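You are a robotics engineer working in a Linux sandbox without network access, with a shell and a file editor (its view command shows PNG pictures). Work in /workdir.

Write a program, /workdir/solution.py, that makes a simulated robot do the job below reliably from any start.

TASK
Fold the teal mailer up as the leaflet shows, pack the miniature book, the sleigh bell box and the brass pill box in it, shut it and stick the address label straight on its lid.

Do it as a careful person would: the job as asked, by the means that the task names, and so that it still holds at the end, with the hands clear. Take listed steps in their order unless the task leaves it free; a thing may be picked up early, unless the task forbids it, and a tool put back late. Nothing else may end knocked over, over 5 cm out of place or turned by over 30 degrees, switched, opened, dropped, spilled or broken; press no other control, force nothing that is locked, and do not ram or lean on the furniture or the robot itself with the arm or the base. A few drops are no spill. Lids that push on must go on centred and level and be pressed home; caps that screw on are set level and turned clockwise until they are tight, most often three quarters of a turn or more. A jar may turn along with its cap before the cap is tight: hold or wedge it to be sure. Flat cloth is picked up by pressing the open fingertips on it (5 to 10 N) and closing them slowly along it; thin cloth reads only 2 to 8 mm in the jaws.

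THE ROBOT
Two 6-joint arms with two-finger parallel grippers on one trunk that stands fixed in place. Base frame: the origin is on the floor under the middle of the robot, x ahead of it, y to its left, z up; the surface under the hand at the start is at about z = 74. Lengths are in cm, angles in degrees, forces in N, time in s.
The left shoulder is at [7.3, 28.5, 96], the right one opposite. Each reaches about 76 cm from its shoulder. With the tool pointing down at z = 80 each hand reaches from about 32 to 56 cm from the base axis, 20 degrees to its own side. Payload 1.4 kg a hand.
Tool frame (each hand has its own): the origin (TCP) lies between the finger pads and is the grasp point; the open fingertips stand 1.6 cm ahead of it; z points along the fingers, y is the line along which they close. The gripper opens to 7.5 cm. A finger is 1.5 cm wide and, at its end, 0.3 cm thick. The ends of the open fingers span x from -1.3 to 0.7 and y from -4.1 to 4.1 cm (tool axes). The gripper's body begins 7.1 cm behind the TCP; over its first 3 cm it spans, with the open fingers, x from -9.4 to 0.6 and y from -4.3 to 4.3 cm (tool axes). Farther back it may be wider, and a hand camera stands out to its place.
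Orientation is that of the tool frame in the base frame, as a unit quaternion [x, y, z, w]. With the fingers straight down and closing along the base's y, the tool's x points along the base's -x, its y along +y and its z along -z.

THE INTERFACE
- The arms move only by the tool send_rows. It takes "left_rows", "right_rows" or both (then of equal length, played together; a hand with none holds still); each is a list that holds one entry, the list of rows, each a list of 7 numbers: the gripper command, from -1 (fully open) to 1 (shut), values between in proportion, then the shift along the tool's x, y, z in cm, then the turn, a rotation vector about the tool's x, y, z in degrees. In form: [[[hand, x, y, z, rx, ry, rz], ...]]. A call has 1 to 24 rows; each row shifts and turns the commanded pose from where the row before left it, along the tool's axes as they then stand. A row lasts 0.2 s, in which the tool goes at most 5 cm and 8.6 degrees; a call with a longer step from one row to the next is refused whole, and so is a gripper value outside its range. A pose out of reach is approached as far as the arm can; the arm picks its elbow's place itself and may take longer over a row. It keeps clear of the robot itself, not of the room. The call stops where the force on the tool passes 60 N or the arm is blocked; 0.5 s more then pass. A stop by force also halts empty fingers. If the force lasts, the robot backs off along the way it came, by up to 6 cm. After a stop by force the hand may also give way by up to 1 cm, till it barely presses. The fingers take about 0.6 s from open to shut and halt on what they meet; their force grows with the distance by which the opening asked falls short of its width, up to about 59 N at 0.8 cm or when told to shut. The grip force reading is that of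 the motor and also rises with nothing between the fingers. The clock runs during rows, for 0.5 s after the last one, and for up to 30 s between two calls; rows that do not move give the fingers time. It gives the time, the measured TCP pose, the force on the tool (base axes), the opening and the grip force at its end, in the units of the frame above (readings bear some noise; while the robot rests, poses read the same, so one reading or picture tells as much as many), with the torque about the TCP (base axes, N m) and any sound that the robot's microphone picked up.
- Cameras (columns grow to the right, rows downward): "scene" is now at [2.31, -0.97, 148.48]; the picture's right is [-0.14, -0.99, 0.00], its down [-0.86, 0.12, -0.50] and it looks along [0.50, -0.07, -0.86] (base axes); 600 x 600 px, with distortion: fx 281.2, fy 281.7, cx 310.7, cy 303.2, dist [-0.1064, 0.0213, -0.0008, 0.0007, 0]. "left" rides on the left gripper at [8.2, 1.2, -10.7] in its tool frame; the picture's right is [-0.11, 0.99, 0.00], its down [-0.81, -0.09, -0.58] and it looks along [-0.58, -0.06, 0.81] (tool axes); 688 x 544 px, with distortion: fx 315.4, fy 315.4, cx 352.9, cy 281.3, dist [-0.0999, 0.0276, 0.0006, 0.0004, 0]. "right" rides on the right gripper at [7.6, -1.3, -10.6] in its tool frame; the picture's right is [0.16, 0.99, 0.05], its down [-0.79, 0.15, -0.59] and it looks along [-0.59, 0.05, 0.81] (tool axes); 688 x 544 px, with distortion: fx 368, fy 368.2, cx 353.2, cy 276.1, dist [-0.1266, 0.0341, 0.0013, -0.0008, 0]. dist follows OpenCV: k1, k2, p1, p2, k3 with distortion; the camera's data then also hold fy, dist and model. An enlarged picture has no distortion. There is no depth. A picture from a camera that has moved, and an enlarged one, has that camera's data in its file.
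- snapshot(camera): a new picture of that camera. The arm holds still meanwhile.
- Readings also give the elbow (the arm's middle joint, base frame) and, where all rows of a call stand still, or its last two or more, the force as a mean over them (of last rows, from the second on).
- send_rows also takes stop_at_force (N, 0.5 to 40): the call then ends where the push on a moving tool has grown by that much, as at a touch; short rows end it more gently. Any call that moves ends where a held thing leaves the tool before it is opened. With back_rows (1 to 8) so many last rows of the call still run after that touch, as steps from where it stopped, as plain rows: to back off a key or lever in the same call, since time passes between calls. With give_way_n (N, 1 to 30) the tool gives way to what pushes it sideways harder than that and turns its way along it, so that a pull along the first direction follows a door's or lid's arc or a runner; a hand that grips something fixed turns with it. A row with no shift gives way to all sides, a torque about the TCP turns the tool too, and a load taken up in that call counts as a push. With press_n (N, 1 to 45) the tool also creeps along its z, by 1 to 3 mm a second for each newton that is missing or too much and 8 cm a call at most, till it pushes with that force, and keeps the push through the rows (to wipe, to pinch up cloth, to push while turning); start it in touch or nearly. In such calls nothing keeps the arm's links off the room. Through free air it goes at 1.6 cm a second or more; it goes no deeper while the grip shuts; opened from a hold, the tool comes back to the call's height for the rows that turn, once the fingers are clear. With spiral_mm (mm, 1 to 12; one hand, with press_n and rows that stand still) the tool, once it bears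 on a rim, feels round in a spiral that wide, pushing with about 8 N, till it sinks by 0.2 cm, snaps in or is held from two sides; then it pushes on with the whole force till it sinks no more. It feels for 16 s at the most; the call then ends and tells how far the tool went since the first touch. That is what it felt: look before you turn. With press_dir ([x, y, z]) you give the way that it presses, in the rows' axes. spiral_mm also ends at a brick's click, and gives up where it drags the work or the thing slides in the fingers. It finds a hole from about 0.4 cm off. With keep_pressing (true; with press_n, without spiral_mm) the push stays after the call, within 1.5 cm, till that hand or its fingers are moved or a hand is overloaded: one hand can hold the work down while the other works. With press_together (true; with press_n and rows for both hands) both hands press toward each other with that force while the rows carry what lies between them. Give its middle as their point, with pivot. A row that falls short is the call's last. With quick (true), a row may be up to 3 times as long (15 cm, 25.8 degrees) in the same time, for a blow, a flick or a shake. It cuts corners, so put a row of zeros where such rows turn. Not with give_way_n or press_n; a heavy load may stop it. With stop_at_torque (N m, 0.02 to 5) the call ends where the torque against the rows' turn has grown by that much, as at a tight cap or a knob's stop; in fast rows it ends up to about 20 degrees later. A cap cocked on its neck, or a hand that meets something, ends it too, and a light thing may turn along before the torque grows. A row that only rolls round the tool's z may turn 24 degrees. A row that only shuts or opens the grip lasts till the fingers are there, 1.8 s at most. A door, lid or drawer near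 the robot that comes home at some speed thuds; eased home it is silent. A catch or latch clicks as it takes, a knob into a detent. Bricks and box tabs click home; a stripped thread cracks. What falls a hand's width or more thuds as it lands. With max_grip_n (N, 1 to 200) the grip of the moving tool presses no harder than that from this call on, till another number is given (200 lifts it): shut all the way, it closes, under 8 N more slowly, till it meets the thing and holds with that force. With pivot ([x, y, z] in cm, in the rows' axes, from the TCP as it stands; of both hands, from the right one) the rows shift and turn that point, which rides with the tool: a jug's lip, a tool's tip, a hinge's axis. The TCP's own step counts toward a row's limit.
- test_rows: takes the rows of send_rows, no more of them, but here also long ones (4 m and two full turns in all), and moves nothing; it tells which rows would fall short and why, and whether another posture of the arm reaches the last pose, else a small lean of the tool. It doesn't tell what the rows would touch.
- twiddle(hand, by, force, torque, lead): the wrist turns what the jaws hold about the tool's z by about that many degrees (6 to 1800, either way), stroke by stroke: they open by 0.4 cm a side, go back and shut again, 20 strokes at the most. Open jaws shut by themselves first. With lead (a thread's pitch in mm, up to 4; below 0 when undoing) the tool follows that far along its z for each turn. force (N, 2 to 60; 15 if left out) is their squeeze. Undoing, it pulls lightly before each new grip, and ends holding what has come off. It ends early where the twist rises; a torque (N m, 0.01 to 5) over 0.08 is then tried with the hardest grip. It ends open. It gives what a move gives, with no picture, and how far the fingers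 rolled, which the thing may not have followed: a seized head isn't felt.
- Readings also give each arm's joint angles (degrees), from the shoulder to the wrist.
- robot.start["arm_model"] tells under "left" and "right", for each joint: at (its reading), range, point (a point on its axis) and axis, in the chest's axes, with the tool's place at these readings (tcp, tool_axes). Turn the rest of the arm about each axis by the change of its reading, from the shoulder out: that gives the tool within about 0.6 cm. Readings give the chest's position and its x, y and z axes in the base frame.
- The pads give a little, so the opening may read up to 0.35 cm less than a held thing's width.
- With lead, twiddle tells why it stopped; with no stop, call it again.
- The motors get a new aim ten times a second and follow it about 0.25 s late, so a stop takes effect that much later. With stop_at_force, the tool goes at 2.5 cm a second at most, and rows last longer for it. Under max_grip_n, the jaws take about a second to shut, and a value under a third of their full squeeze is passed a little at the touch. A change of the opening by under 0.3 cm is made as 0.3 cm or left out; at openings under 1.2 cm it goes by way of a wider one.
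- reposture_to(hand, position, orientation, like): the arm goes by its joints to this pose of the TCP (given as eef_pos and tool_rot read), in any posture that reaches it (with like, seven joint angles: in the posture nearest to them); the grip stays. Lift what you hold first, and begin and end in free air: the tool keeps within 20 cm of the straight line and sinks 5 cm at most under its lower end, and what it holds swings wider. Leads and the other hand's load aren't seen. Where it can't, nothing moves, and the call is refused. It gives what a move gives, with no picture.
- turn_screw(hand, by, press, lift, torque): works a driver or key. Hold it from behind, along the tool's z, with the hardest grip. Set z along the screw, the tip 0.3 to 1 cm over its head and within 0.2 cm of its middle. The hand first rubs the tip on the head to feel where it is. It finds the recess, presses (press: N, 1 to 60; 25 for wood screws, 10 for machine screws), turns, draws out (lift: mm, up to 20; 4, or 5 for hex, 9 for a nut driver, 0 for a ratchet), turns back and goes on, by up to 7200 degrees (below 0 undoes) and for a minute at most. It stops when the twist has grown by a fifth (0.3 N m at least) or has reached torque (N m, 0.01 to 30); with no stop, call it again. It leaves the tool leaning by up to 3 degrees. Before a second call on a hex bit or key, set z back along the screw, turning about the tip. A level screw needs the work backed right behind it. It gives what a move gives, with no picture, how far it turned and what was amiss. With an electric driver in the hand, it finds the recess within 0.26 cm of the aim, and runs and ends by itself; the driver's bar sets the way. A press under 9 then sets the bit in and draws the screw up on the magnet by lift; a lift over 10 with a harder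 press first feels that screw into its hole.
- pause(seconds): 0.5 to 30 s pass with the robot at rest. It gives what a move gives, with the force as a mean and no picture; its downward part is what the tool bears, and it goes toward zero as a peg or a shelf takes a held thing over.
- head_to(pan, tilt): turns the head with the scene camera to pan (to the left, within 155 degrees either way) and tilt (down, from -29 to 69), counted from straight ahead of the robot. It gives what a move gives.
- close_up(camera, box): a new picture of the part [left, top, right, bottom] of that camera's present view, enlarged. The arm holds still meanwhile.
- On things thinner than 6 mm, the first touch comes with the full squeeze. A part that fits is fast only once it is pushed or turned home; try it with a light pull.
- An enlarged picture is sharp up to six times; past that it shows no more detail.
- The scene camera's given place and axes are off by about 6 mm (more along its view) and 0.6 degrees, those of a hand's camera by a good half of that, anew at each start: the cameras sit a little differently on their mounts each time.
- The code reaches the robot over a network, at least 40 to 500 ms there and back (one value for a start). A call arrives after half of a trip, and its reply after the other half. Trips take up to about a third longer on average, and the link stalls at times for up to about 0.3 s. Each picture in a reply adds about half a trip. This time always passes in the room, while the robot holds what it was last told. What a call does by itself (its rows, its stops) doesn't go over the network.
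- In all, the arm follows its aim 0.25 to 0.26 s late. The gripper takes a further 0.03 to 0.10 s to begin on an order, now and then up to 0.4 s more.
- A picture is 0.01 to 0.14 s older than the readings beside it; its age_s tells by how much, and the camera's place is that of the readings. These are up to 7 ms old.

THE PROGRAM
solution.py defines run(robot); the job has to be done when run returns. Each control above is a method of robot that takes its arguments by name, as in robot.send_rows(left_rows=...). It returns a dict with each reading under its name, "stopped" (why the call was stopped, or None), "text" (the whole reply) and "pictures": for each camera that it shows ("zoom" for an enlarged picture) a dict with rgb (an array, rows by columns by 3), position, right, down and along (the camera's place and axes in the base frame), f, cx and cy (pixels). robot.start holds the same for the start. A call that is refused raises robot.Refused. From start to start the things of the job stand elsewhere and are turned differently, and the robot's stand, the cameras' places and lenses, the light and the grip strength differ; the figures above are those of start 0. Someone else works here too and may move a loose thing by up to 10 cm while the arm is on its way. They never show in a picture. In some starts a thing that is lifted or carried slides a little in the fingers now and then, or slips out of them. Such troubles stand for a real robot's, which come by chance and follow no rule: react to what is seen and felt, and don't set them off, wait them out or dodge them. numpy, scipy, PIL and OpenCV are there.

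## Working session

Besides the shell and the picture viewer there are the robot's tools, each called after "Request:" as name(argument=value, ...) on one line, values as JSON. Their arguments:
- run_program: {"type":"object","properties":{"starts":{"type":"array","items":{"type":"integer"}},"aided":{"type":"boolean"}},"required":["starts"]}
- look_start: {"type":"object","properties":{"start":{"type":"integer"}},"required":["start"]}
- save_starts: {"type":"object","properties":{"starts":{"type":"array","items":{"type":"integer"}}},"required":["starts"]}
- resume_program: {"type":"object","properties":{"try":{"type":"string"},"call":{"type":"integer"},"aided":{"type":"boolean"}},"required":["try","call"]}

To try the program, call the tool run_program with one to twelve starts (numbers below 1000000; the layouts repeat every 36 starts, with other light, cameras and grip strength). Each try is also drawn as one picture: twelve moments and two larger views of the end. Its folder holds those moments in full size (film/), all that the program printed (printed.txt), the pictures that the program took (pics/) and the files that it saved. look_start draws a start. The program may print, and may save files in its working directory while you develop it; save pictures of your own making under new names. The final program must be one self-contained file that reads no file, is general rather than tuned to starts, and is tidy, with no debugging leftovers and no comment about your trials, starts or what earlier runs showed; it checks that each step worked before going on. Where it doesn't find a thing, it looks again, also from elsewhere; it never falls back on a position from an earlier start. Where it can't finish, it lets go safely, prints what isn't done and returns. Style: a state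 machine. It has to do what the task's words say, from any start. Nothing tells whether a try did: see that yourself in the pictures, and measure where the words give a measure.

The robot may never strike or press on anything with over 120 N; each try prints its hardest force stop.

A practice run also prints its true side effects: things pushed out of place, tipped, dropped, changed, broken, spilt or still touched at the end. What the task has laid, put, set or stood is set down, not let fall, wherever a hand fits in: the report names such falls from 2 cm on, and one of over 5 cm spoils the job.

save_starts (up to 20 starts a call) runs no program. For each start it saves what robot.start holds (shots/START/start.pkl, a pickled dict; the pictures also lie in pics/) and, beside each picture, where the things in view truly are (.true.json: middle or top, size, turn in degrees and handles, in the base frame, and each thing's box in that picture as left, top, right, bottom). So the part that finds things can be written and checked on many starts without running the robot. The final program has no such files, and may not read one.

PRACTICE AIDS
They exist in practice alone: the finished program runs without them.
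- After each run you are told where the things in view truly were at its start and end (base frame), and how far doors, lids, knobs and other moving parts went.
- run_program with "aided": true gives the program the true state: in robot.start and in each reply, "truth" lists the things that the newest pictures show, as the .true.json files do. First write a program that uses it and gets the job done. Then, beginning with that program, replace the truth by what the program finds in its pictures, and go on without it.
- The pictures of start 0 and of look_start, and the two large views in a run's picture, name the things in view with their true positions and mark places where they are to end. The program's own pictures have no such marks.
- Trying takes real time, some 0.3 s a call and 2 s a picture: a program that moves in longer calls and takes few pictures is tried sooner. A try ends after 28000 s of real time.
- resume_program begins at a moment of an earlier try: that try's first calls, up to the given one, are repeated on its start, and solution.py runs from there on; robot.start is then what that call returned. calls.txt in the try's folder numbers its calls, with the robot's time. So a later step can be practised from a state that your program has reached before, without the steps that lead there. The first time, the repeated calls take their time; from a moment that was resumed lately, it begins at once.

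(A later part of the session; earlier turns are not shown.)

Request:
run_program(starts=[133,137,161,171,40,55,56,66,67,37,38,44], aided=true)

```text
start 133: the program ran to its end; ended at 1898 s after 867 calls; force stops 0; side effects: mailer right was changed; picture: runs/126_start133/film.png
truly, at the start (base frame, cm): teal mailer middle [30.0, 2.3, 73.3], turned -87.0 degrees; miniature book middle [40.6, -25.5, 74.6], turned 84.0 degrees; teal mailer inside top [30.4, 2.3, 73.5], turned -87.0 degrees; sleigh bell box middle [42.9, -41.4, 74.7], turned -164.0 degrees; brass pill box middle [39.9, -33.8, 74.6], turned 57.0 degrees; address label middle [25.4, 41.8, 80.7], turned -66.0 degrees; teal mailer right inner wall middle [31.0, -17.6, 73.3], turned to 0.0 degrees (shut 90.0, open 0.0); teal mailer right wall top middle [30.9, -14.1, 73.3], turned to 0.0 degrees (shut 90.0, open 0.0); teal mailer right outer wall middle [30.7, -10.7, 73.3], turned to -0.0 degrees (shut 90.0, open 0.0); teal mailer right back ear middle [39.5, -9.3, 73.3], turned to 0.0 degrees (shut 90.0, open 0.0); order tray middle [41.4, -33.1, 73.8], turned -166.0 degrees; teal mailer front wall middle [21.0, 1.9, 73.3], turned to 0.0 degrees (shut 90.0, open 0.0); teal mailer right front ear middle [21.7, -10.2, 73.3], turned to -0.0 degrees (shut 90.0, open 0.0); teal mailer left outer wall middle [29.3, 15.3, 73.3], turned to -0.0 degrees (shut 90.0, open 0.0); teal mailer left front ear middle [20.5, 14.0, 73.3], turned to -0.0 degrees (shut 90.0, open 0.0); teal mailer left wall top middle [29.2, 18.8, 73.3], turned to 0.0 degrees (shut 90.0, open 0.0)
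truly, at the end (base frame, cm): teal mailer middle [42.0, 6.0, 73.3], turned -87.0 degrees; address label middle [42.5, 6.0, 79.6], turned -87.0 degrees; label feeder middle [28.8, 43.3, 76.9], turned -66.0 degrees; mailing carton right flap middle [46.0, 35.2, 82.5], turned to -3.2 degrees (shut -90.0, open 60.0); mailing carton front flap middle [52.8, 42.9, 82.9], turned to 6.0 degrees (shut -90.0, open 60.0); order tray middle [42.5, -33.2, 73.8], turned -165.0 degrees; mailing carton back flap middle [55.0, 30.2, 82.9], turned to 4.0 degrees (shut -90.0, open 60.0); mailing carton middle [53.9, 36.5, 76.3], turned -171.0 degrees; mailing carton left flap middle [62.4, 37.9, 82.5], turned to 7.0 degrees (shut -90.0, open 60.0); teal mailer left wall top middle [41.5, 15.6, 79.6], turned to 89.0 degrees (shut 90.0, open 0.0); teal mailer left front ear middle [38.2, 15.4, 76.4], turned to 90.0 degrees (shut 90.0, open 0.0); teal mailer left outer wall middle [41.5, 15.9, 76.5], turned to 89.6 degrees (shut 90.0, open 0.0); teal mailer left inner wall middle [41.5, 15.2, 76.5], turned to 90.4 degrees (shut 90.0, open 0.0); teal mailer left lid wing middle [41.7, 14.5, 77.1], turned to 94.8 degrees (shut 90.0, open 0.0)
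truly, parts that move: teal mailer right inner wall turns from 90 (shut) to 0 (open) degrees: 0 at the start, 0 to 111 on the way, 90 at the end; teal mailer right wall top turns from 90 (shut) to 0 (open) degrees: 0 at the start, 0 to 90.6 on the way, 89.3 at the end; teal mailer right outer wall turns from 90 (shut) to 0 (open) degrees: -0 at the start, -0.3 to 90.6 on the way, 89.6 at the end; teal mailer right back ear turns from 90 (shut) to 0 (open) degrees: 0 at the start, -4.5 to 158.9 on the way, 89.5 at the end; teal mailer front wall turns from 90 (shut) to 0 (open) degrees: 0 at the start, 0 to 135.9 on the way, 89.5 at the end; teal mailer right front ear turns from 90 (shut) to 0 (open) degrees: -0 at the start, -2.8 to 162.7 on the way, 90 at the end; teal mailer left outer wall turns from 90 (shut) to 0 (open) degrees: -0 at the start, -3.7 to 90.4 on the way, 89.6 at the end; teal mailer left front ear turns from 90 (shut) to 0 (open) degrees: -0 at the start, -2.8 to 162.9 on the way, 90 at the end
Trouble trying to roll the right side over: forced abort
Trouble trying to roll the right side over: a side wall does not roll over

start 137: the program ran to its end; ended at 1461 s after 781 calls; force stops 0; side effects: none; picture: runs/126_start137/film.png
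truly, at the start (base frame, cm): teal mailer middle [38.4, -2.0, 74.1], turned -72.0 degrees; miniature book middle [54.2, -46.3, 75.4], turned 114.0 degrees; teal mailer inside top [38.8, -1.8, 74.2], turned -72.0 degrees; sleigh bell box middle [51.2, -33.0, 75.5], turned 13.0 degrees; brass pill box middle [51.8, -40.6, 75.4], turned 155.0 degrees; address label middle [38.7, 34.6, 81.4], turned -67.0 degrees; teal mailer left front ear middle [26.2, 6.8, 74.1], turned to -0.0 degrees (shut 90.0, open 0.0); teal mailer left outer wall middle [34.4, 10.4, 74.1], turned to -0.0 degrees (shut 90.0, open 0.0); teal mailer left wall top middle [33.3, 13.7, 74.1], turned to 0.0 degrees (shut 90.0, open 0.0); teal mailer front wall middle [29.9, -4.8, 74.1], turned to 0.0 degrees (shut 90.0, open 0.0); teal mailer left inner wall middle [32.2, 17.0, 74.1], turned to 0.0 degrees (shut 90.0, open 0.0); teal mailer left back ear middle [43.1, 12.3, 74.1], turned to 0.0 degrees (shut 90.0, open 0.0); teal mailer back wall middle [47.1, 0.9, 74.1], turned to -0.0 degrees (shut 90.0, open 0.0); teal mailer right front ear middle [33.8, -16.3, 74.1], turned to -0.0 degrees (shut 90.0, open 0.0); teal mailer right outer wall middle [42.5, -14.3, 74.1], turned to -0.0 degrees (shut 90.0, open 0.0); teal mailer left lid wing middle [52.1, 14.2, 74.1], turned to 0.0 degrees (shut 90.0, open 0.0)
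truly, at the end (base frame, cm): teal mailer middle [44.1, 7.0, 74.1], turned -89.0 degrees; address label middle [43.9, 7.0, 80.3], turned -89.0 degrees; label feeder middle [42.2, 36.0, 77.7], turned -67.0 degrees; order tray middle [53.2, -39.5, 74.6], turned 27.0 degrees; mailing carton back flap middle [59.8, 34.7, 83.7], turned to 4.0 degrees (shut -90.0, open 60.0); mailing carton right flap middle [62.5, 45.0, 83.3], turned to 5.0 degrees (shut -90.0, open 60.0); teal mailer left wall top middle [43.9, 16.5, 80.4], turned to 90.2 degrees (shut 90.0, open 0.0); teal mailer left front ear middle [40.6, 16.4, 77.1], turned to 89.6 degrees (shut 90.0, open 0.0); teal mailer left outer wall middle [43.9, 16.8, 77.3], turned to 89.6 degrees (shut 90.0, open 0.0); teal mailer left inner wall middle [43.9, 16.1, 77.3], turned to 89.2 degrees (shut 90.0, open 0.0); teal mailer left lid wing middle [44.0, 15.5, 77.8], turned to 93.2 degrees (shut 90.0, open 0.0)
truly, parts that move: teal mailer left front ear turns from 90 (shut) to 0 (open) degrees: -0 at the start, -0.5 to 161.9 on the way, 89.6 at the end; teal mailer left outer wall turns from 90 (shut) to 0 (open) degrees: -0 at the start, -2.9 to 90.4 on the way, 89.6 at the end; teal mailer left wall top turns from 90 (shut) to 0 (open) degrees: 0 at the start, 0 to 98.8 on the way, 90.2 at the end; teal mailer front wall turns from 90 (shut) to 0 (open) degrees: 0 at the start, 0 to 134.4 on the way, 89.4 at the end; teal mailer left inner wall turns from 90 (shut) to 0 (open) degrees: 0 at the start, 0 to 102.1 on the way, 89.2 at the end; teal mailer left back ear turns from 90 (shut) to 0 (open) degrees: 0 at the start, -2.3 to 163.3 on the way, 89.5 at the end; teal mailer back wall turns from 90 (shut) to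 0 (open) degrees: -0 at the start, -0.1 to 91.2 on the way, 90.9 at the end; teal mailer right front ear turns from 90 (shut) to 0 (open) degrees: -0 at the start, -0.5 to 171.6 on the way, 89.9 at the end
Trouble trying to roll the right side over: a side wall does not roll over
Trouble trying to roll the left side over: forced abort
The check failed after trying to fold the left wing

start 161: the program ran to its end; ended at 1293 s after 697 calls; force stops 0; side effects: none; picture: runs/126_start161/film.png
truly, at the start (base frame, cm): teal mailer middle [43.6, 1.6, 73.9], turned -71.0 degrees; miniature book middle [38.2, -32.5, 75.2], turned -31.0 degrees; teal mailer inside top [44.0, 1.7, 74.0], turned -71.0 degrees; sleigh bell box middle [50.9, -37.4, 75.3], turned -132.0 degrees; brass pill box middle [45.0, -32.9, 75.1], turned -150.0 degrees; address label middle [30.4, 40.3, 81.2], turned -85.0 degrees; teal mailer left front ear middle [31.3, 10.2, 73.9], turned to -0.0 degrees (shut 90.0, open 0.0); teal mailer left outer wall middle [39.4, 13.9, 73.9], turned to -0.0 degrees (shut 90.0, open 0.0); teal mailer left wall top middle [38.3, 17.2, 73.9], turned to 0.0 degrees (shut 90.0, open 0.0); teal mailer left inner wall middle [37.2, 20.4, 73.9], turned to 0.0 degrees (shut 90.0, open 0.0); teal mailer right front ear middle [39.1, -12.7, 73.9], turned to -0.0 degrees (shut 90.0, open 0.0); teal mailer front wall middle [35.1, -1.3, 73.9], turned to 0.0 degrees (shut 90.0, open 0.0); order tray middle [43.7, -35.4, 74.3], turned -105.0 degrees; teal mailer left back ear middle [48.1, 16.0, 73.9], turned to 0.0 degrees (shut 90.0, open 0.0); teal mailer right inner wall middle [50.1, -17.2, 73.9], turned to 0.0 degrees (shut 90.0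, open 0.0); teal mailer right wall top middle [49.0, -14.0, 73.9], turned to 0.0 degrees (shut 90.0, open 0.0)
truly, at the end (base frame, cm): teal mailer middle [42.9, 6.1, 73.9], turned -90.0 degrees; address label middle [43.1, 6.3, 80.1], turned -90.0 degrees; label feeder middle [34.1, 40.6, 77.5], turned -86.0 degrees; order tray middle [44.0, -35.8, 74.3], turned -105.0 degrees; mailing carton front flap middle [59.0, 38.2, 83.5], turned to 6.0 degrees (shut -90.0, open 60.0); mailing carton left flap middle [62.9, 48.2, 83.1], turned to 7.0 degrees (shut -90.0, open 60.0); teal mailer left wall top middle [42.9, 15.6, 80.2], turned to 87.5 degrees (shut 90.0, open 0.0); teal mailer left front ear middle [39.6, 15.6, 76.9], turned to 89.9 degrees (shut 90.0, open 0.0); teal mailer left outer wall middle [42.9, 16.0, 77.1], turned to 89.6 degrees (shut 90.0, open 0.0); teal mailer left inner wall middle [42.9, 15.2, 77.1], turned to 91.9 degrees (shut 90.0, open 0.0); teal mailer left lid wing middle [43.0, 14.7, 77.6], turned to 92.8 degrees (shut 90.0, open 0.0)
truly, parts that move: teal mailer left front ear turns from 90 (shut) to 0 (open) degrees: -0 at the start, -2.9 to 168.3 on the way, 89.9 at the end; teal mailer left outer wall turns from 90 (shut) to 0 (open) degrees: -0 at the start, -7 to 90.6 on the way, 89.6 at the end; teal mailer left wall top turns from 90 (shut) to 0 (open) degrees: 0 at the start, 0 to 88.6 on the way, 87.5 at the end; teal mailer left inner wall turns from 90 (shut) to 0 (open) degrees: 0 at the start, 0 to 111.6 on the way, 91.9 at the end; teal mailer right front ear turns from 90 (shut) to 0 (open) degrees: -0 at the start, -2.9 to 163.6 on the way, 90 at the end; teal mailer front wall turns from 90 (shut) to 0 (open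) degrees: 0 at the start, 0 to 135.9 on the way, 89.4 at the end; teal mailer left back ear turns from 90 (shut) to 0 (open) degrees: 0 at the start, -4.1 to 164.2 on the way, 89.5 at the end; teal mailer right inner wall turns from 90 (shut) to 0 (open) degrees: 0 at the start, 0 to 110.5 on the way, 89.4 at the end

start 171: the program ran to its end; ended at 1369 s after 716 calls; force stops 0; side effects: none; picture: runs/126_start171/film.png
truly, at the start (base frame, cm): teal mailer middle [35.8, -9.4, 74.4], turned -91.0 degrees; miniature book middle [45.5, -41.2, 75.7], turned -55.0 degrees; teal mailer inside top [36.2, -9.4, 74.6], turned -91.0 degrees; sleigh bell box middle [30.8, -45.9, 75.9], turned -61.0 degrees; brass pill box middle [36.7, -43.6, 75.8], turned -68.0 degrees; address label middle [43.4, 26.1, 81.8], turned -50.0 degrees; teal mailer front wall middle [26.8, -9.2, 74.4], turned to 0.0 degrees (shut 90.0, open 0.0); teal mailer left front ear middle [27.2, 2.9, 74.4], turned to -0.0 degrees (shut 90.0, open 0.0); teal mailer right inner wall middle [35.4, -29.3, 74.4], turned to 0.0 degrees (shut 90.0, open 0.0); teal mailer left outer wall middle [36.1, 3.6, 74.4], turned to -0.0 degrees (shut 90.0, open 0.0); teal mailer right wall top middle [35.4, -25.9, 74.4], turned to 0.0 degrees (shut 90.0, open 0.0); order tray middle [38.7, -43.3, 74.9], turned -64.0 degrees; teal mailer left wall top middle [36.2, 7.0, 74.4], turned to 0.0 degrees (shut 90.0, open 0.0); teal mailer right front ear middle [26.6, -21.3, 74.4], turned to -0.0 degrees (shut 90.0, open 0.0); teal mailer right outer wall middle [35.5, -22.4, 74.4], turned to -0.0 degrees (shut 90.0, open 0.0); teal mailer left inner wall middle [36.3, 10.5, 74.4],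 turned to 0.0 degrees (shut 90.0, open 0.0)
truly, at the end (base frame, cm): teal mailer middle [42.5, 6.2, 74.4], turned -90.0 degrees; address label middle [42.3, 6.3, 80.7], turned -89.0 degrees; order tray middle [39.4, -43.0, 74.9], turned -61.0 degrees; label feeder middle [46.2, 28.5, 78.0], turned -50.0 degrees; teal mailer left wall top middle [42.5, 15.7, 80.7], turned to 89.6 degrees (shut 90.0, open 0.0); teal mailer left front ear middle [39.2, 15.7, 77.5], turned to 89.8 degrees (shut 90.0, open 0.0); teal mailer left outer wall middle [42.5, 16.0, 77.6], turned to 89.6 degrees (shut 90.0, open 0.0); teal mailer left inner wall middle [42.5, 15.3, 77.6], turned to 89.7 degrees (shut 90.0, open 0.0); teal mailer left lid wing middle [42.6, 14.7, 78.2], turned to 93.6 degrees (shut 90.0, open 0.0)
truly, parts that move: teal mailer front wall turns from 90 (shut) to 0 (open) degrees: 0 at the start, 0 to 135.4 on the way, 89.4 at the end; teal mailer left front ear turns from 90 (shut) to 0 (open) degrees: -0 at the start, -2.1 to 162 on the way, 89.8 at the end; teal mailer right inner wall turns from 90 (shut) to 0 (open) degrees: 0 at the start, 0 to 105.6 on the way, 87.9 at the end; teal mailer left outer wall turns from 90 (shut) to 0 (open) degrees: -0 at the start, -2.9 to 90.4 on the way, 89.6 at the end; teal mailer right wall top turns from 90 (shut) to 0 (open) degrees: 0 at the start, 0 to 98.1 on the way, 91.4 at the end; teal mailer left wall top turns from 90 (shut) to 0 (open) degrees: 0 at the start, 0 to 98.9 on the way, 89.6 at the end; teal mailer right front ear turns from 90 (shut) to 0 (open) degrees: -0 at the start, -2.1 to 167 on the way, 89.9 at the end; teal mailer right outer wall turns from 90 (shut) to 0 (open) degrees: -0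 at the start, -0.9 to 90.7 on the way, 89.6 at the end
Trouble trying to roll the left side over: forced abort

start 40: the program ran to its end; ended at 1391 s after 706 calls; force stops 0; side effects: none; picture: runs/126_start40/film.png
truly, at the start (base frame, cm): teal mailer middle [43.5, 1.5, 73.3], turned -99.0 degrees; miniature book middle [50.4, -41.4, 74.4], turned 47.0 degrees; teal mailer inside top [43.9, 1.4, 73.4], turned -99.0 degrees; sleigh bell box middle [39.9, -30.5, 74.7], turned 15.0 degrees; brass pill box middle [43.0, -38.6, 74.5], turned 137.0 degrees; address label middle [43.8, 37.4, 80.6], turned -122.0 degrees; teal mailer right inner wall middle [40.4, -18.2, 73.3], turned to 0.0 degrees (shut 90.0, open 0.0); teal mailer right wall top middle [41.0, -14.8, 73.3], turned to 0.0 degrees (shut 90.0, open 0.0); teal mailer right outer wall middle [41.5, -11.3, 73.3], turned to -0.0 degrees (shut 90.0, open 0.0); order tray middle [45.2, -36.2, 73.7], turned 26.0 degrees; teal mailer right front ear middle [32.8, -9.1, 73.3], turned to -0.0 degrees (shut 90.0, open 0.0); teal mailer right back ear middle [50.5, -11.9, 73.3], turned to 0.0 degrees (shut 90.0, open 0.0); label feeder middle [46.9, 35.5, 76.9], turned -122.0 degrees; teal mailer right lid wing middle [59.6, -12.2, 73.3], turned to 0.0 degrees (shut 90.0, open 0.0); teal mailer front wall middle [34.6, 2.9, 73.3], turned to 0.0 degrees (shut 90.0, open 0.0); teal mailer back wall middle [52.5, 0.1, 73.3], turned to -0.0 degrees (shut 90.0, open 0.0)
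truly, at the end (base frame, cm): teal mailer middle [42.9, 5.3, 73.3], turned -99.0 degrees; address label middle [43.5, 5.4, 79.5], turned -97.0 degrees; label feeder middle [46.9, 35.5, 76.9], turned -122.0 degrees; order tray middle [45.2, -36.2, 73.7], turned 26.0 degrees; mailing carton front flap middle [58.1, 28.4, 82.9], turned to 6.0 degrees (shut -90.0, open 60.0); teal mailer left wall top middle [44.4, 14.7, 79.6], turned to 90.6 degrees (shut 90.0, open 0.0); mailing carton left flap middle [64.8, 36.9, 82.4], turned to 7.0 degrees (shut -90.0, open 60.0); teal mailer left front ear middle [41.2, 15.2, 76.3], turned to 89.7 degrees (shut 90.0, open 0.0); teal mailer left outer wall middle [44.5, 15.0, 76.4], turned to 89.6 degrees (shut 90.0, open 0.0); teal mailer left inner wall middle [44.4, 14.3, 76.5], turned to 88.8 degrees (shut 90.0, open 0.0); teal mailer left lid wing middle [44.3, 13.7, 77.0], turned to 95.4 degrees (shut 90.0, open 0.0)
truly, parts that move: teal mailer right inner wall turns from 90 (shut) to 0 (open) degrees: 0 at the start, 0 to 105 on the way, 89.4 at the end; teal mailer right wall top turns from 90 (shut) to 0 (open) degrees: 0 at the start, -0.1 to 99 on the way, 90 at the end; teal mailer right outer wall turns from 90 (shut) to 0 (open) degrees: -0 at the start, -0.5 to 90.5 on the way, 89.6 at the end; teal mailer right front ear turns from 90 (shut) to 0 (open) degrees: -0 at the start, -2.3 to 164.1 on the way, 89.7 at the end; teal mailer right back ear turns from 90 (shut) to 0 (open) degrees: 0 at the start, -2 to 154.3 on the way, 89.5 at the end; teal mailer right lid wing turns from 90 (shut) to 0 (open) degrees: 0 at the start, -24.9 to 158.8 on the way, 91.1 at the end; teal mailer front wall turns from 90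 (shut) to 0 (open) degrees: 0 at the start, 0 to 135.5 on the way, 89.4 at the end; teal mailer back wall turns from 90 (shut) to 0 (open) degrees: -0 at the start, -0 to 91.2 on the way, 90.9 at the end

start 55: the program ran to its end; ended at 1360 s after 756 calls; force stops 0; side effects: none; picture: runs/126_start55/film.png
truly, at the start (base frame, cm): teal mailer middle [45.7, 5.7, 74.5], turned -163.0 degrees; miniature book middle [33.5, -43.3, 75.7], turned -96.0 degrees; teal mailer inside top [45.9, 5.3, 74.6], turned -163.0 degrees; sleigh bell box middle [34.0, -29.7, 75.9], turned -37.0 degrees; brass pill box middle [33.0, -37.2, 75.8], turned 171.0 degrees; address label middle [47.6, 36.2, 81.8], turned -121.0 degrees; teal mailer right lid wing middle [40.6, -14.8, 74.5], turned to 0.0 degrees (shut 90.0, open 0.0); order tray middle [33.8, -37.3, 74.9], turned -2.0 degrees; teal mailer right back ear middle [36.8, -6.4, 74.5], turned to 0.0 degrees (shut 90.0, open 0.0); label feeder middle [50.7, 34.3, 78.1], turned -121.0 degrees; teal mailer tuck flap middle [53.6, -19.6, 74.5], turned to -0.0 degrees (shut 90.0, open 0.0); teal mailer lid middle [51.1, -11.4, 74.5], turned to -0.0 degrees (shut 90.0, open 0.0); teal mailer right inner wall middle [26.7, -0.2, 74.5], turned to -0.0 degrees (shut 90.0, open 0.0); teal mailer right wall top middle [30.0, 0.8, 74.5], turned to -0.0 degrees (shut 90.0, open 0.0); teal mailer right outer wall middle [33.3, 1.8, 74.5], turned to -0.0 degrees (shut 90.0, open 0.0); teal mailer back wall middle [48.4, -3.0, 74.5], turned to -0.0 degrees (shut 90.0, open 0.0)
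truly, at the end (base frame, cm): teal mailer middle [42.5, 7.4, 74.5], turned -99.0 degrees; address label middle [43.0, 7.3, 80.7], turned -100.0 degrees; order tray middle [34.0, -37.1, 74.9], turned -2.0 degrees; label feeder middle [50.8, 34.3, 78.1], turned -121.0 degrees; teal mailer left wall top middle [44.0, 16.8, 80.8], turned to 87.3 degrees (shut 90.0, open 0.0); teal mailer left front ear middle [40.8, 17.3, 77.5], turned to 89.6 degrees (shut 90.0, open 0.0); teal mailer left outer wall middle [44.1, 17.2, 77.6], turned to 89.6 degrees (shut 90.0, open 0.0); teal mailer left inner wall middle [44.0, 16.4, 77.7], turned to 92.0 degrees (shut 90.0, open 0.0); teal mailer left lid wing middle [44.0, 15.9, 78.2], turned to 92.9 degrees (shut 90.0, open 0.0)
truly, parts that move: teal mailer right lid wing turns from 90 (shut) to 0 (open) degrees: 0 at the start, -24.5 to 165.4 on the way, 94.3 at the end; teal mailer right back ear turns from 90 (shut) to 0 (open) degrees: 0 at the start, -3 to 159.2 on the way, 89.5 at the end; teal mailer tuck flap turns from 90 (shut) to 0 (open) degrees: -0 at the start, -0 to 119.6 on the way, 88.1 at the end; teal mailer lid turns from 90 (shut) to 0 (open) degrees: -0 at the start, -7 to 91.5 on the way, 91.5 at the end; teal mailer right inner wall turns from 90 (shut) to 0 (open) degrees: -0 at the start, -0 to 107 on the way, 89.7 at the end; teal mailer right wall top turns from 90 (shut) to 0 (open) degrees: -0 at the start, -0 to 98.2 on the way, 89.7 at the end; teal mailer right outer wall turns from 90 (shut) to 0 (open) degrees: -0 at the start, -0.2 to 90.7 on the way, 89.6 at the end; teal mailer back wall turns from 90 (shut) to 0 (open) degrees: -0 at the start, -0 to 91.2 on the way, 90.8 at the end
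Trouble trying to roll the left side over: forced abort

start 56: the program ran to its end; ended at 1658 s after 721 calls; force stops 0; side effects: none; picture: runs/126_start56/film.png
truly, at the start (base frame, cm): teal mailer middle [45.1, -0.3, 74.3], turned -69.0 degrees; miniature book middle [41.9, -32.5, 75.7], turned -178.0 degrees; teal mailer inside top [45.5, -0.2, 74.5], turned -69.0 degrees; sleigh bell box middle [57.2, -36.9, 75.9], turned 88.0 degrees; brass pill box middle [49.4, -32.5, 75.6], turned 61.0 degrees; address label middle [35.0, 37.6, 81.7], turned -113.0 degrees; label feeder middle [38.4, 36.1, 77.9], turned -113.0 degrees; teal mailer left inner wall middle [38.2, 18.3, 74.3], turned to 0.0 degrees (shut 90.0, open 0.0); mailing carton front flap middle [57.8, 27.6, 83.9], turned to 6.0 degrees (shut -90.0, open 60.0); mailing carton left flap middle [61.1, 37.9, 83.5], turned to 7.0 degrees (shut -90.0, open 60.0); order tray middle [49.2, -34.7, 74.8], turned -92.0 degrees; teal mailer left wall top middle [39.4, 15.1, 74.3], turned to 0.0 degrees (shut 90.0, open 0.0); teal mailer left outer wall middle [40.6, 11.8, 74.3], turned to -0.0 degrees (shut 90.0, open 0.0); teal mailer left front ear middle [32.5, 7.9, 74.3], turned to -0.0 degrees (shut 90.0, open 0.0); teal mailer left back ear middle [49.2, 14.1, 74.3], turned to 0.0 degrees (shut 90.0, open 0.0); mailing carton middle [63.9, 29.8, 77.3], turned -71.0 degrees
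truly, at the end (base frame, cm): teal mailer middle [43.0, 5.8, 74.3], turned -100.0 degrees; address label middle [45.8, 5.9, 80.7], turned -105.0 degrees; label feeder middle [38.5, 36.1, 77.9], turned -114.0 degrees; order tray middle [49.3, -34.7, 74.8], turned -92.0 degrees; mailing carton left flap middle [61.1, 37.9, 83.5], turned to 7.0 degrees (shut -90.0, open 60.0); mailing carton front flap middle [57.8, 27.6, 83.9], turned to 6.0 degrees (shut -90.0, open 60.0); teal mailer left wall top middle [44.8, 15.2, 80.6], turned to 89.6 degrees (shut 90.0, open 0.0); teal mailer left front ear middle [41.5, 15.8, 77.4], turned to 89.8 degrees (shut 90.0, open 0.0); teal mailer left outer wall middle [44.8, 15.5, 77.5], turned to 89.6 degrees (shut 90.0, open 0.0); teal mailer left inner wall middle [44.7, 14.8, 77.5], turned to 89.8 degrees (shut 90.0, open 0.0); teal mailer left lid wing middle [44.7, 14.2, 78.0], turned to 93.4 degrees (shut 90.0, open 0.0)
truly, parts that move: teal mailer left inner wall turns from 90 (shut) to 0 (open) degrees: 0 at the start, -0.1 to 107.4 on the way, 89.8 at the end; mailing carton front flap turns from -90 (shut) to 60 (open) degrees: 6 at the start, 6 to 6 on the way, 6 at the end; mailing carton left flap turns from -90 (shut) to 60 (open) degrees: 7 at the start, 7 to 7 on the way, 7 at the end; teal mailer left wall top turns from 90 (shut) to 0 (open) degrees: 0 at the start, -0.1 to 99.1 on the way, 89.6 at the end; teal mailer left outer wall turns from 90 (shut) to 0 (open) degrees: -0 at the start, -2 to 90.4 on the way, 89.6 at the end; teal mailer left front ear turns from 90 (shut) to 0 (open) degrees: -0 at the start, -2.2 to 161.2 on the way, 89.8 at the end; teal mailer left back ear turns from 90 (shut)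 to 0 (open) degrees: 0 at the start, -3 to 157.1 on the way, 89.5 at the end; teal mailer back wall turns from 90 (shut) to 0 (open) degrees: -0 at the start, -0 to 91.2 on the way, 90.9 at the end
Trouble trying to roll the left side over: forced abort

start 66: the program ran to its end; ended at 1580 s after 854 calls; force stops 0; side effects: none; picture: runs/126_start66/film.png
truly, at the start (base frame, cm): teal mailer middle [46.1, 16.1, 74.9], turned -76.0 degrees; miniature book middle [51.2, -30.6, 76.2], turned -57.0 degrees; teal mailer inside top [46.4, 16.2, 75.1], turned -76.0 degrees; sleigh bell box middle [42.7, -18.9, 76.4], turned -75.0 degrees; brass pill box middle [46.9, -25.6, 76.2], turned 125.0 degrees; address label middle [32.1, 45.2, 82.3], turned -84.0 degrees; label feeder middle [35.8, 45.5, 78.5], turned -84.0 degrees; teal mailer left inner wall middle [41.2, 35.4, 74.9], turned to 0.0 degrees (shut 90.0, open 0.0); teal mailer left wall top middle [42.0, 32.0, 74.9], turned to 0.0 degrees (shut 90.0, open 0.0); teal mailer left front ear middle [34.5, 25.6, 74.9], turned to -0.0 degrees (shut 90.0, open 0.0); teal mailer left outer wall middle [42.9, 28.7, 74.9], turned to -0.0 degrees (shut 90.0, open 0.0); mailing carton front flap middle [59.1, 50.0, 84.5], turned to 6.0 degrees (shut -90.0, open 60.0); order tray middle [46.4, -25.3, 75.4], turned 30.0 degrees; teal mailer left back ear middle [51.8, 30.0, 74.9], turned to 0.0 degrees (shut 90.0, open 0.0); mailing carton right flap middle [63.6, 40.3, 84.1], turned to 5.0 degrees (shut -90.0, open 60.0); teal mailer front wall middle [37.3, 13.9, 74.9], turned to 0.0 degrees (shut 90.0, open 0.0)
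truly, at the end (base frame, cm): teal mailer middle [43.8, 6.3, 74.9], turned -88.0 degrees; address label middle [43.7, 7.0, 81.2], turned -87.0 degrees; label feeder middle [35.8, 45.5, 78.5], turned -84.0 degrees; mailing carton front flap middle [59.1, 50.0, 84.5], turned to 6.0 degrees (shut -90.0, open 60.0); order tray middle [46.8, -25.3, 75.4], turned 29.0 degrees; mailing carton right flap middle [63.6, 40.3, 84.1], turned to 5.0 degrees (shut -90.0, open 60.0); teal mailer left wall top middle [43.4, 15.8, 81.3], turned to 85.0 degrees (shut 90.0, open 0.0); teal mailer left front ear middle [40.1, 15.7, 78.0], turned to 89.7 degrees (shut 90.0, open 0.0); teal mailer left outer wall middle [43.4, 16.2, 78.1], turned to 89.6 degrees (shut 90.0, open 0.0); teal mailer left inner wall middle [43.4, 15.4, 78.2], turned to 94.3 degrees (shut 90.0, open 0.0); teal mailer left lid wing middle [43.5, 14.9, 78.7], turned to 91.6 degrees (shut 90.0, open 0.0)
truly, parts that move: teal mailer left inner wall turns from 90 (shut) to 0 (open) degrees: 0 at the start, 0 to 120.4 on the way, 94.3 at the end; teal mailer left wall top turns from 90 (shut) to 0 (open) degrees: 0 at the start, 0 to 86.1 on the way, 85 at the end; teal mailer left front ear turns from 90 (shut) to 0 (open) degrees: -0 at the start, -5 to 163.4 on the way, 89.7 at the end; teal mailer left outer wall turns from 90 (shut) to 0 (open) degrees: -0 at the start, -0.5 to 90.4 on the way, 89.6 at the end; mailing carton front flap turns from -90 (shut) to 60 (open) degrees: 6 at the start, 6 to 6 on the way, 6 at the end; teal mailer left back ear turns from 90 (shut) to 0 (open) degrees: 0 at the start, -6 to 158.9 on the way, 89.5 at the end; mailing carton right flap turns from -90 (shut) to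 60 (open) degrees: 5 at the start, 5 to 5 on the way, 5 at the end; teal mailer front wall turns from 90 (shut) to 0 (open) degrees: 0 at the start, 0 to 137.2 on the way, 89.6 at the end
Trouble trying to lift the lid's wing: the right hand cannot reach along its path (joints [28. 83. 19. 41.  2. 35.])
The check failed after trying to fold the right ears in
Trouble trying to roll the right side over: forced abort

start 67: the program ran to its end; ended at 1361 s after 721 calls; force stops 0; side effects: none; picture: runs/126_start67/film.png
truly, at the start (base frame, cm): teal mailer middle [34.9, 12.3, 73.4], turned -100.0 degrees; miniature book middle [36.9, -17.8, 74.8], turned -158.0 degrees; teal mailer inside top [35.2, 12.3, 73.6], turned -100.0 degrees; sleigh bell box middle [49.8, -16.3, 74.9], turned 90.0 degrees; brass pill box middle [42.7, -14.5, 74.7], turned 91.0 degrees; address label middle [22.6, 49.5, 80.8], turned -87.0 degrees; teal mailer front wall middle [26.0, 13.9, 73.4], turned to 0.0 degrees (shut 90.0, open 0.0); teal mailer left front ear middle [28.1, 25.8, 73.4], turned to -0.0 degrees (shut 90.0, open 0.0); teal mailer left outer wall middle [37.0, 25.2, 73.4], turned to -0.0 degrees (shut 90.0, open 0.0); teal mailer right front ear middle [24.0, 1.9, 73.4], turned to -0.0 degrees (shut 90.0, open 0.0); teal mailer back wall middle [43.8, 10.8, 73.4], turned to -0.0 degrees (shut 90.0, open 0.0); teal mailer left wall top middle [37.6, 28.6, 73.4], turned to 0.0 degrees (shut 90.0, open 0.0); teal mailer right outer wall middle [32.7, -0.5, 73.4], turned to -0.0 degrees (shut 90.0, open 0.0); teal mailer left back ear middle [45.7, 22.8, 73.4], turned to 0.0 degrees (shut 90.0, open 0.0); teal mailer left inner wall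 middle [38.2, 32.0, 73.4], turned to 0.0 degrees (shut 90.0, open 0.0); teal mailer right wall top middle [32.1, -3.9, 73.4], turned to 0.0 degrees (shut 90.0, open 0.0)
truly, at the end (base frame, cm): teal mailer middle [39.8, 5.0, 73.4], turned -91.0 degrees; address label middle [39.8, 5.3, 79.7], turned -92.0 degrees; label feeder middle [26.3, 49.7, 77.0], turned -87.0 degrees; mailing carton left flap middle [47.6, 48.6, 82.6], turned to -0.8 degrees (shut -90.0, open 60.0); mailing carton back flap middle [52.9, 57.6, 83.1], turned to 4.0 degrees (shut -90.0, open 60.0); mailing carton front flap middle [57.6, 45.4, 83.0], turned to 8.0 degrees (shut -90.0, open 60.0); mailing carton middle [55.2, 51.6, 76.4], turned 21.0 degrees; mailing carton right flap middle [63.1, 54.6, 82.6], turned to 5.0 degrees (shut -90.0, open 60.0); teal mailer left wall top middle [40.1, 14.5, 79.8], turned to 87.7 degrees (shut 90.0, open 0.0); teal mailer left front ear middle [36.8, 14.6, 76.5], turned to 89.5 degrees (shut 90.0, open 0.0); teal mailer left outer wall middle [40.1, 14.8, 76.6], turned to 89.6 degrees (shut 90.0, open 0.0); order tray middle [44.2, -17.5, 73.9], turned -73.0 degrees; teal mailer left inner wall middle [40.1, 14.1, 76.7], turned to 91.6 degrees (shut 90.0, open 0.0); teal mailer left lid wing middle [40.1, 13.6, 77.2], turned to 91.3 degrees (shut 90.0, open 0.0)
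truly, parts that move: teal mailer front wall turns from 90 (shut) to 0 (open) degrees: 0 at the start, 0 to 136.3 on the way, 89.4 at the end; teal mailer left front ear turns from 90 (shut) to 0 (open) degrees: -0 at the start, -3.5 to 166.2 on the way, 89.5 at the end; teal mailer left outer wall turns from 90 (shut) to 0 (open) degrees: -0 at the start, -5.1 to 90.4 on the way, 89.6 at the end; teal mailer right front ear turns from 90 (shut) to 0 (open) degrees: -0 at the start, -3.5 to 156.1 on the way, 89.5 at the end; teal mailer back wall turns from 90 (shut) to 0 (open) degrees: -0 at the start, -0 to 91.2 on the way, 90.9 at the end; teal mailer left wall top turns from 90 (shut) to 0 (open) degrees: 0 at the start, 0 to 87.8 on the way, 87.7 at the end; teal mailer right outer wall turns from 90 (shut) to 0 (open) degrees: -0 at the start, -1 to 90.5 on the way, 89.6 at the end; teal mailer left back ear turns from 90 (shut) to 0 (open) degrees: 0 at the start, -4.3 to 155.3 on the way, 89.5 at the end
Trouble trying to pack the sleigh bell box: the sleigh bell box is not in the fingers

start 37: the program ran to its end; ended at 1657 s after 921 calls; force stops 0; side effects: none; picture: runs/126_start37/film.png
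truly, at the start (base frame, cm): teal mailer middle [34.4, -1.8, 73.3], turned -120.0 degrees; miniature book middle [23.1, -35.8, 74.7], turned 149.0 degrees; teal mailer inside top [34.7, -2.0, 73.5], turned -120.0 degrees; sleigh bell box middle [33.0, -47.7, 74.8], turned 46.0 degrees; brass pill box middle [25.4, -43.9, 74.6], turned 100.0 degrees; address label middle [47.0, 32.3, 80.7], turned -102.0 degrees; label feeder middle [50.6, 31.5, 76.9], turned -102.0 degrees; teal mailer right inner wall middle [24.3, -19.0, 73.3], turned to 0.0 degrees (shut 90.0, open 0.0); teal mailer right wall top middle [26.1, -16.0, 73.3], turned to 0.0 degrees (shut 90.0, open 0.0); teal mailer right back ear middle [36.0, -16.8, 73.3], turned to 0.0 degrees (shut 90.0, open 0.0); order tray middle [27.2, -41.9, 73.8], turned 51.0 degrees; teal mailer right outer wall middle [27.8, -13.0, 73.3], turned to -0.0 degrees (shut 90.0, open 0.0); teal mailer right lid wing middle [44.3, -20.5, 73.3], turned to 0.0 degrees (shut 90.0, open 0.0); mailing carton back flap middle [63.3, 22.2, 82.9], turned to 4.0 degrees (shut -90.0, open 60.0); teal mailer right front ear middle [20.6, -7.7, 73.3], turned to -0.0 degrees (shut 90.0, open 0.0); teal mailer left inner wall middle [44.5, 15.4, 73.3], turned to 0.0 degrees (shut 90.0, open 0.0)
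truly, at the end (base frame, cm): teal mailer middle [43.7, 6.6, 73.3], turned -88.0 degrees; address label middle [43.9, 6.9, 79.6], turned -88.0 degrees; order tray middle [27.0, -41.8, 73.8], turned 51.0 degrees; label feeder middle [50.6, 31.5, 76.9], turned -102.0 degrees; teal mailer left wall top middle [43.4, 16.1, 79.6], turned to 85.3 degrees (shut 90.0, open 0.0); teal mailer left front ear middle [40.1, 15.9, 76.4], turned to 89.9 degrees (shut 90.0, open 0.0); teal mailer left outer wall middle [43.4, 16.4, 76.5], turned to 89.6 degrees (shut 90.0, open 0.0); teal mailer left inner wall middle [43.4, 15.7, 76.6], turned to 94.0 degrees (shut 90.0, open 0.0); teal mailer left lid wing middle [43.6, 15.3, 77.0], turned to 89.4 degrees (shut 90.0, open 0.0); yellow t-shirt middle [62.8, -61.2, 76.8], its own corners (two of the hem, then the upper outer ends) [[63.9, -53.3, 73.7], [63.3, -60.6, 73.7], [52.2, -64.2, 73.7], [71.4, -57.3, 73.7]], the middle of its top edge [59.0, -69.0, 74.1], 20% lying open; clothes basket middle [61.9, -60.7, 77.3], turned 169.0 degrees
truly, parts that move: teal mailer right inner wall turns from 90 (shut) to 0 (open) degrees: 0 at the start, 0 to 116.4 on the way, 89.8 at the end; teal mailer right wall top turns from 90 (shut) to 0 (open) degrees: 0 at the start, 0 to 91 on the way, 89.5 at the end; teal mailer right back ear turns from 90 (shut) to 0 (open) degrees: 0 at the start, -2.6 to 157.2 on the way, 89.5 at the end; teal mailer right outer wall turns from 90 (shut) to 0 (open) degrees: -0 at the start, -1 to 90.7 on the way, 89.6 at the end; teal mailer right lid wing turns from 90 (shut) to 0 (open) degrees: 0 at the start, -8.6 to 164.4 on the way, 93.9 at the end; mailing carton back flap turns from -90 (shut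) to 60 (open) degrees: 4 at the start, 4 to 4 on the way, 4 at the end; teal mailer right front ear turns from 90 (shut) to 0 (open) degrees: -0 at the start, -1.6 to 169.6 on the way, 89.9 at the end; teal mailer left inner wall turns from 90 (shut) to 0 (open) degrees: 0 at the start, 0 to 136.2 on the way, 94 at the end
Trouble trying to roll the right side over: forced abort
Trouble trying to roll the right side over: a side wall does not roll over
The check failed after trying to set the left ears again
Trouble trying to roll the left side over: a side wall does not roll over

start 38: the program ran to its end; ended at 1347 s after 730 calls; force stops 0; side effects: none; picture: runs/126_start38/film.png
truly, at the start (base frame, cm): teal mailer middle [29.7, -0.2, 73.2], turned -109.0 degrees; miniature book middle [26.6, -33.2, 74.5], turned 117.0 degrees; teal mailer inside top [30.1, -0.3, 73.4], turned -109.0 degrees; sleigh bell box middle [34.2, -44.3, 74.7], turned 20.0 degrees; brass pill box middle [31.0, -38.3, 74.5], turned 173.0 degrees; address label middle [25.1, 30.8, 80.6], turned -85.0 degrees; teal mailer front wall middle [21.2, 2.7, 73.2], turned to 0.0 degrees (shut 90.0, open 0.0); teal mailer right outer wall middle [25.6, -12.5, 73.2], turned to -0.0 degrees (shut 90.0, open 0.0); teal mailer back wall middle [38.3, -3.1, 73.2], turned to -0.0 degrees (shut 90.0, open 0.0); teal mailer right front ear middle [17.4, -8.8, 73.2], turned to -0.0 degrees (shut 90.0, open 0.0); teal mailer right wall top middle [24.4, -15.8, 73.2], turned to 0.0 degrees (shut 90.0, open 0.0); teal mailer right back ear middle [34.3, -14.5, 73.2], turned to 0.0 degrees (shut 90.0, open 0.0); teal mailer left outer wall middle [33.9, 12.2, 73.2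], turned to -0.0 degrees (shut 90.0, open 0.0); teal mailer left front ear middle [25.2, 14.2, 73.2], turned to -0.0 degrees (shut 90.0, open 0.0); teal mailer right inner wall middle [23.3, -19.0, 73.2], turned to 0.0 degrees (shut 90.0, open 0.0); teal mailer left back ear middle [42.0, 8.5, 73.2], turned to 0.0 degrees (shut 90.0, open 0.0)
truly, at the end (base frame, cm): teal mailer middle [41.8, 6.5, 73.2], turned -90.0 degrees; address label middle [42.1, 6.6, 79.5], turned -90.0 degrees; order tray middle [30.1, -38.3, 73.7], turned -162.0 degrees; mailing carton left flap middle [45.9, 33.9, 82.4], turned to 7.0 degrees (shut -90.0, open 60.0); label feeder middle [28.8, 31.2, 76.8], turned -85.0 degrees; mailing carton back flap middle [52.7, 42.2, 82.9], turned to 4.0 degrees (shut -90.0, open 60.0); mailing carton front flap middle [55.7, 29.6, 82.9], turned to 6.0 degrees (shut -90.0, open 60.0); mailing carton middle [54.2, 35.9, 76.2], turned 13.0 degrees; teal mailer left wall top middle [41.7, 16.0, 79.6], turned to 89.7 degrees (shut 90.0, open 0.0); mailing carton right flap middle [62.5, 37.9, 82.4], turned to 5.0 degrees (shut -90.0, open 60.0); teal mailer left front ear middle [38.4, 16.0, 76.3], turned to 89.9 degrees (shut 90.0, open 0.0); teal mailer left outer wall middle [41.7, 16.4, 76.4], turned to 89.6 degrees (shut 90.0, open 0.0); teal mailer left inner wall middle [41.7, 15.7, 76.5], turned to 89.7 degrees (shut 90.0, open 0.0); teal mailer left lid wing middle [41.8, 15.1, 77.0], turned to 92.9 degrees (shut 90.0, open 0.0)
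truly, parts that move: teal mailer front wall turns from 90 (shut) to 0 (open) degrees: 0 at the start, 0 to 135.5 on the way, 89.4 at the end; teal mailer right outer wall turns from 90 (shut) to 0 (open) degrees: -0 at the start, -0.4 to 90.8 on the way, 89.6 at the end; teal mailer back wall turns from 90 (shut) to 0 (open) degrees: -0 at the start, -0 to 91.2 on the way, 90.8 at the end; teal mailer right front ear turns from 90 (shut) to 0 (open) degrees: -0 at the start, -2.3 to 165.1 on the way, 89.7 at the end; teal mailer right wall top turns from 90 (shut) to 0 (open) degrees: 0 at the start, 0 to 91 on the way, 89.8 at the end; teal mailer right back ear turns from 90 (shut) to 0 (open) degrees: 0 at the start, -4.2 to 161.4 on the way, 89.5 at the end; teal mailer left outer wall turns from 90 (shut) to 0 (open) degrees: -0 at the start, -3.8 to 90.4 on the way, 89.6 at the end; teal mailer left front ear turns from 90 (shut) to 0 (open) degrees: -0 at the start, -2.3 to 163.1 on the way, 89.9 at the end

start 44: the program ran to its end; ended at 1843 s after 786 calls; force stops 0; side effects: none; picture: runs/126_start44/film.png
truly, at the start (base frame, cm): teal mailer middle [38.1, 2.9, 73.9], turned -105.0 degrees; miniature book middle [42.4, -31.1, 75.2], turned 52.0 degrees; teal mailer inside top [38.5, 2.8, 74.1], turned -105.0 degrees; sleigh bell box middle [53.0, -40.3, 75.3], turned -175.0 degrees; brass pill box middle [48.3, -34.9, 75.2], turned -178.0 degrees; address label middle [34.5, 36.9, 81.3], turned -72.0 degrees; teal mailer front wall middle [29.4, 5.2, 73.9], turned to 0.0 degrees (shut 90.0, open 0.0); teal mailer right front ear middle [26.3, -6.5, 73.9], turned to -0.0 degrees (shut 90.0, open 0.0); teal mailer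 left front ear middle [32.7, 16.9, 73.9], turned to -0.0 degrees (shut 90.0, open 0.0); teal mailer right outer wall middle [34.7, -9.7, 73.9], turned to -0.0 degrees (shut 90.0, open 0.0); teal mailer left outer wall middle [41.5, 15.4, 73.9], turned to -0.0 degrees (shut 90.0, open 0.0); teal mailer right wall top middle [33.8, -13.0, 73.9], turned to 0.0 degrees (shut 90.0, open 0.0); teal mailer back wall middle [46.9, 0.5, 73.9], turned to -0.0 degrees (shut 90.0, open 0.0); teal mailer left wall top middle [42.4, 18.8, 73.9], turned to 0.0 degrees (shut 90.0, open 0.0); teal mailer right inner wall middle [32.9, -16.3, 73.9], turned to 0.0 degrees (shut 90.0, open 0.0); teal mailer right back ear middle [43.5, -11.2, 73.9], turned to 0.0 degrees (shut 90.0, open 0.0)
truly, at the end (base frame, cm): teal mailer middle [42.0, 6.3, 73.9], turned -86.0 degrees; address label middle [42.1, 6.1, 80.2], turned -87.0 degrees; label feeder middle [38.0, 38.0, 77.5], turned -72.0 degrees; order tray middle [47.8, -35.5, 74.4], turned -132.0 degrees; mailing carton left flap middle [56.8, 27.5, 83.1], turned to 7.0 degrees (shut -90.0, open 60.0); teal mailer left wall top middle [41.3, 15.8, 80.3], turned to 80.8 degrees (shut 90.0, open 0.0); teal mailer left front ear middle [38.0, 15.6, 77.0], turned to 89.9 degrees (shut 90.0, open 0.0); teal mailer left outer wall middle [41.3, 16.1, 77.1], turned to 89.7 degrees (shut 90.0, open 0.0); teal mailer left inner wall middle [41.3, 15.4, 77.2], turned to 98.4 degrees (shut 90.0, open 0.0); teal mailer left lid wing middle [41.5, 14.8, 77.6], turned to 93.8 degrees (shut 90.0, open 0.0)
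truly, parts that move: teal mailer front wall turns from 90 (shut) to 0 (open) degrees: 0 at the start, 0 to 136.2 on the way, 89.4 at the end; teal mailer right front ear turns from 90 (shut) to 0 (open) degrees: -0 at the start, -3.4 to 162.6 on the way, 89.8 at the end; teal mailer left front ear turns from 90 (shut) to 0 (open) degrees: -0 at the start, -3.4 to 163.1 on the way, 89.9 at the end; teal mailer right outer wall turns from 90 (shut) to 0 (open) degrees: -0 at the start, -0.5 to 90.7 on the way, 89.6 at the end; teal mailer left outer wall turns from 90 (shut) to 0 (open) degrees: -0 at the start, -3.6 to 90.6 on the way, 89.7 at the end; teal mailer right wall top turns from 90 (shut) to 0 (open) degrees: 0 at the start, 0 to 97.3 on the way, 89.5 at the end; teal mailer back wall turns from 90 (shut) to 0 (open) degrees: -0 at the start, -0 to 91.2 on the way, 90.8 at the end; teal mailer left wall top turns from 90 (shut) to 0 (open) degrees: 0 at the start, -4.1 to 97 on the way, 80.8 at the end
Trouble trying to roll the left side over: forced abort
Trouble trying to roll the left side over: a side wall does not roll over
Trouble trying to roll the left side over: a side wall does not roll over
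```

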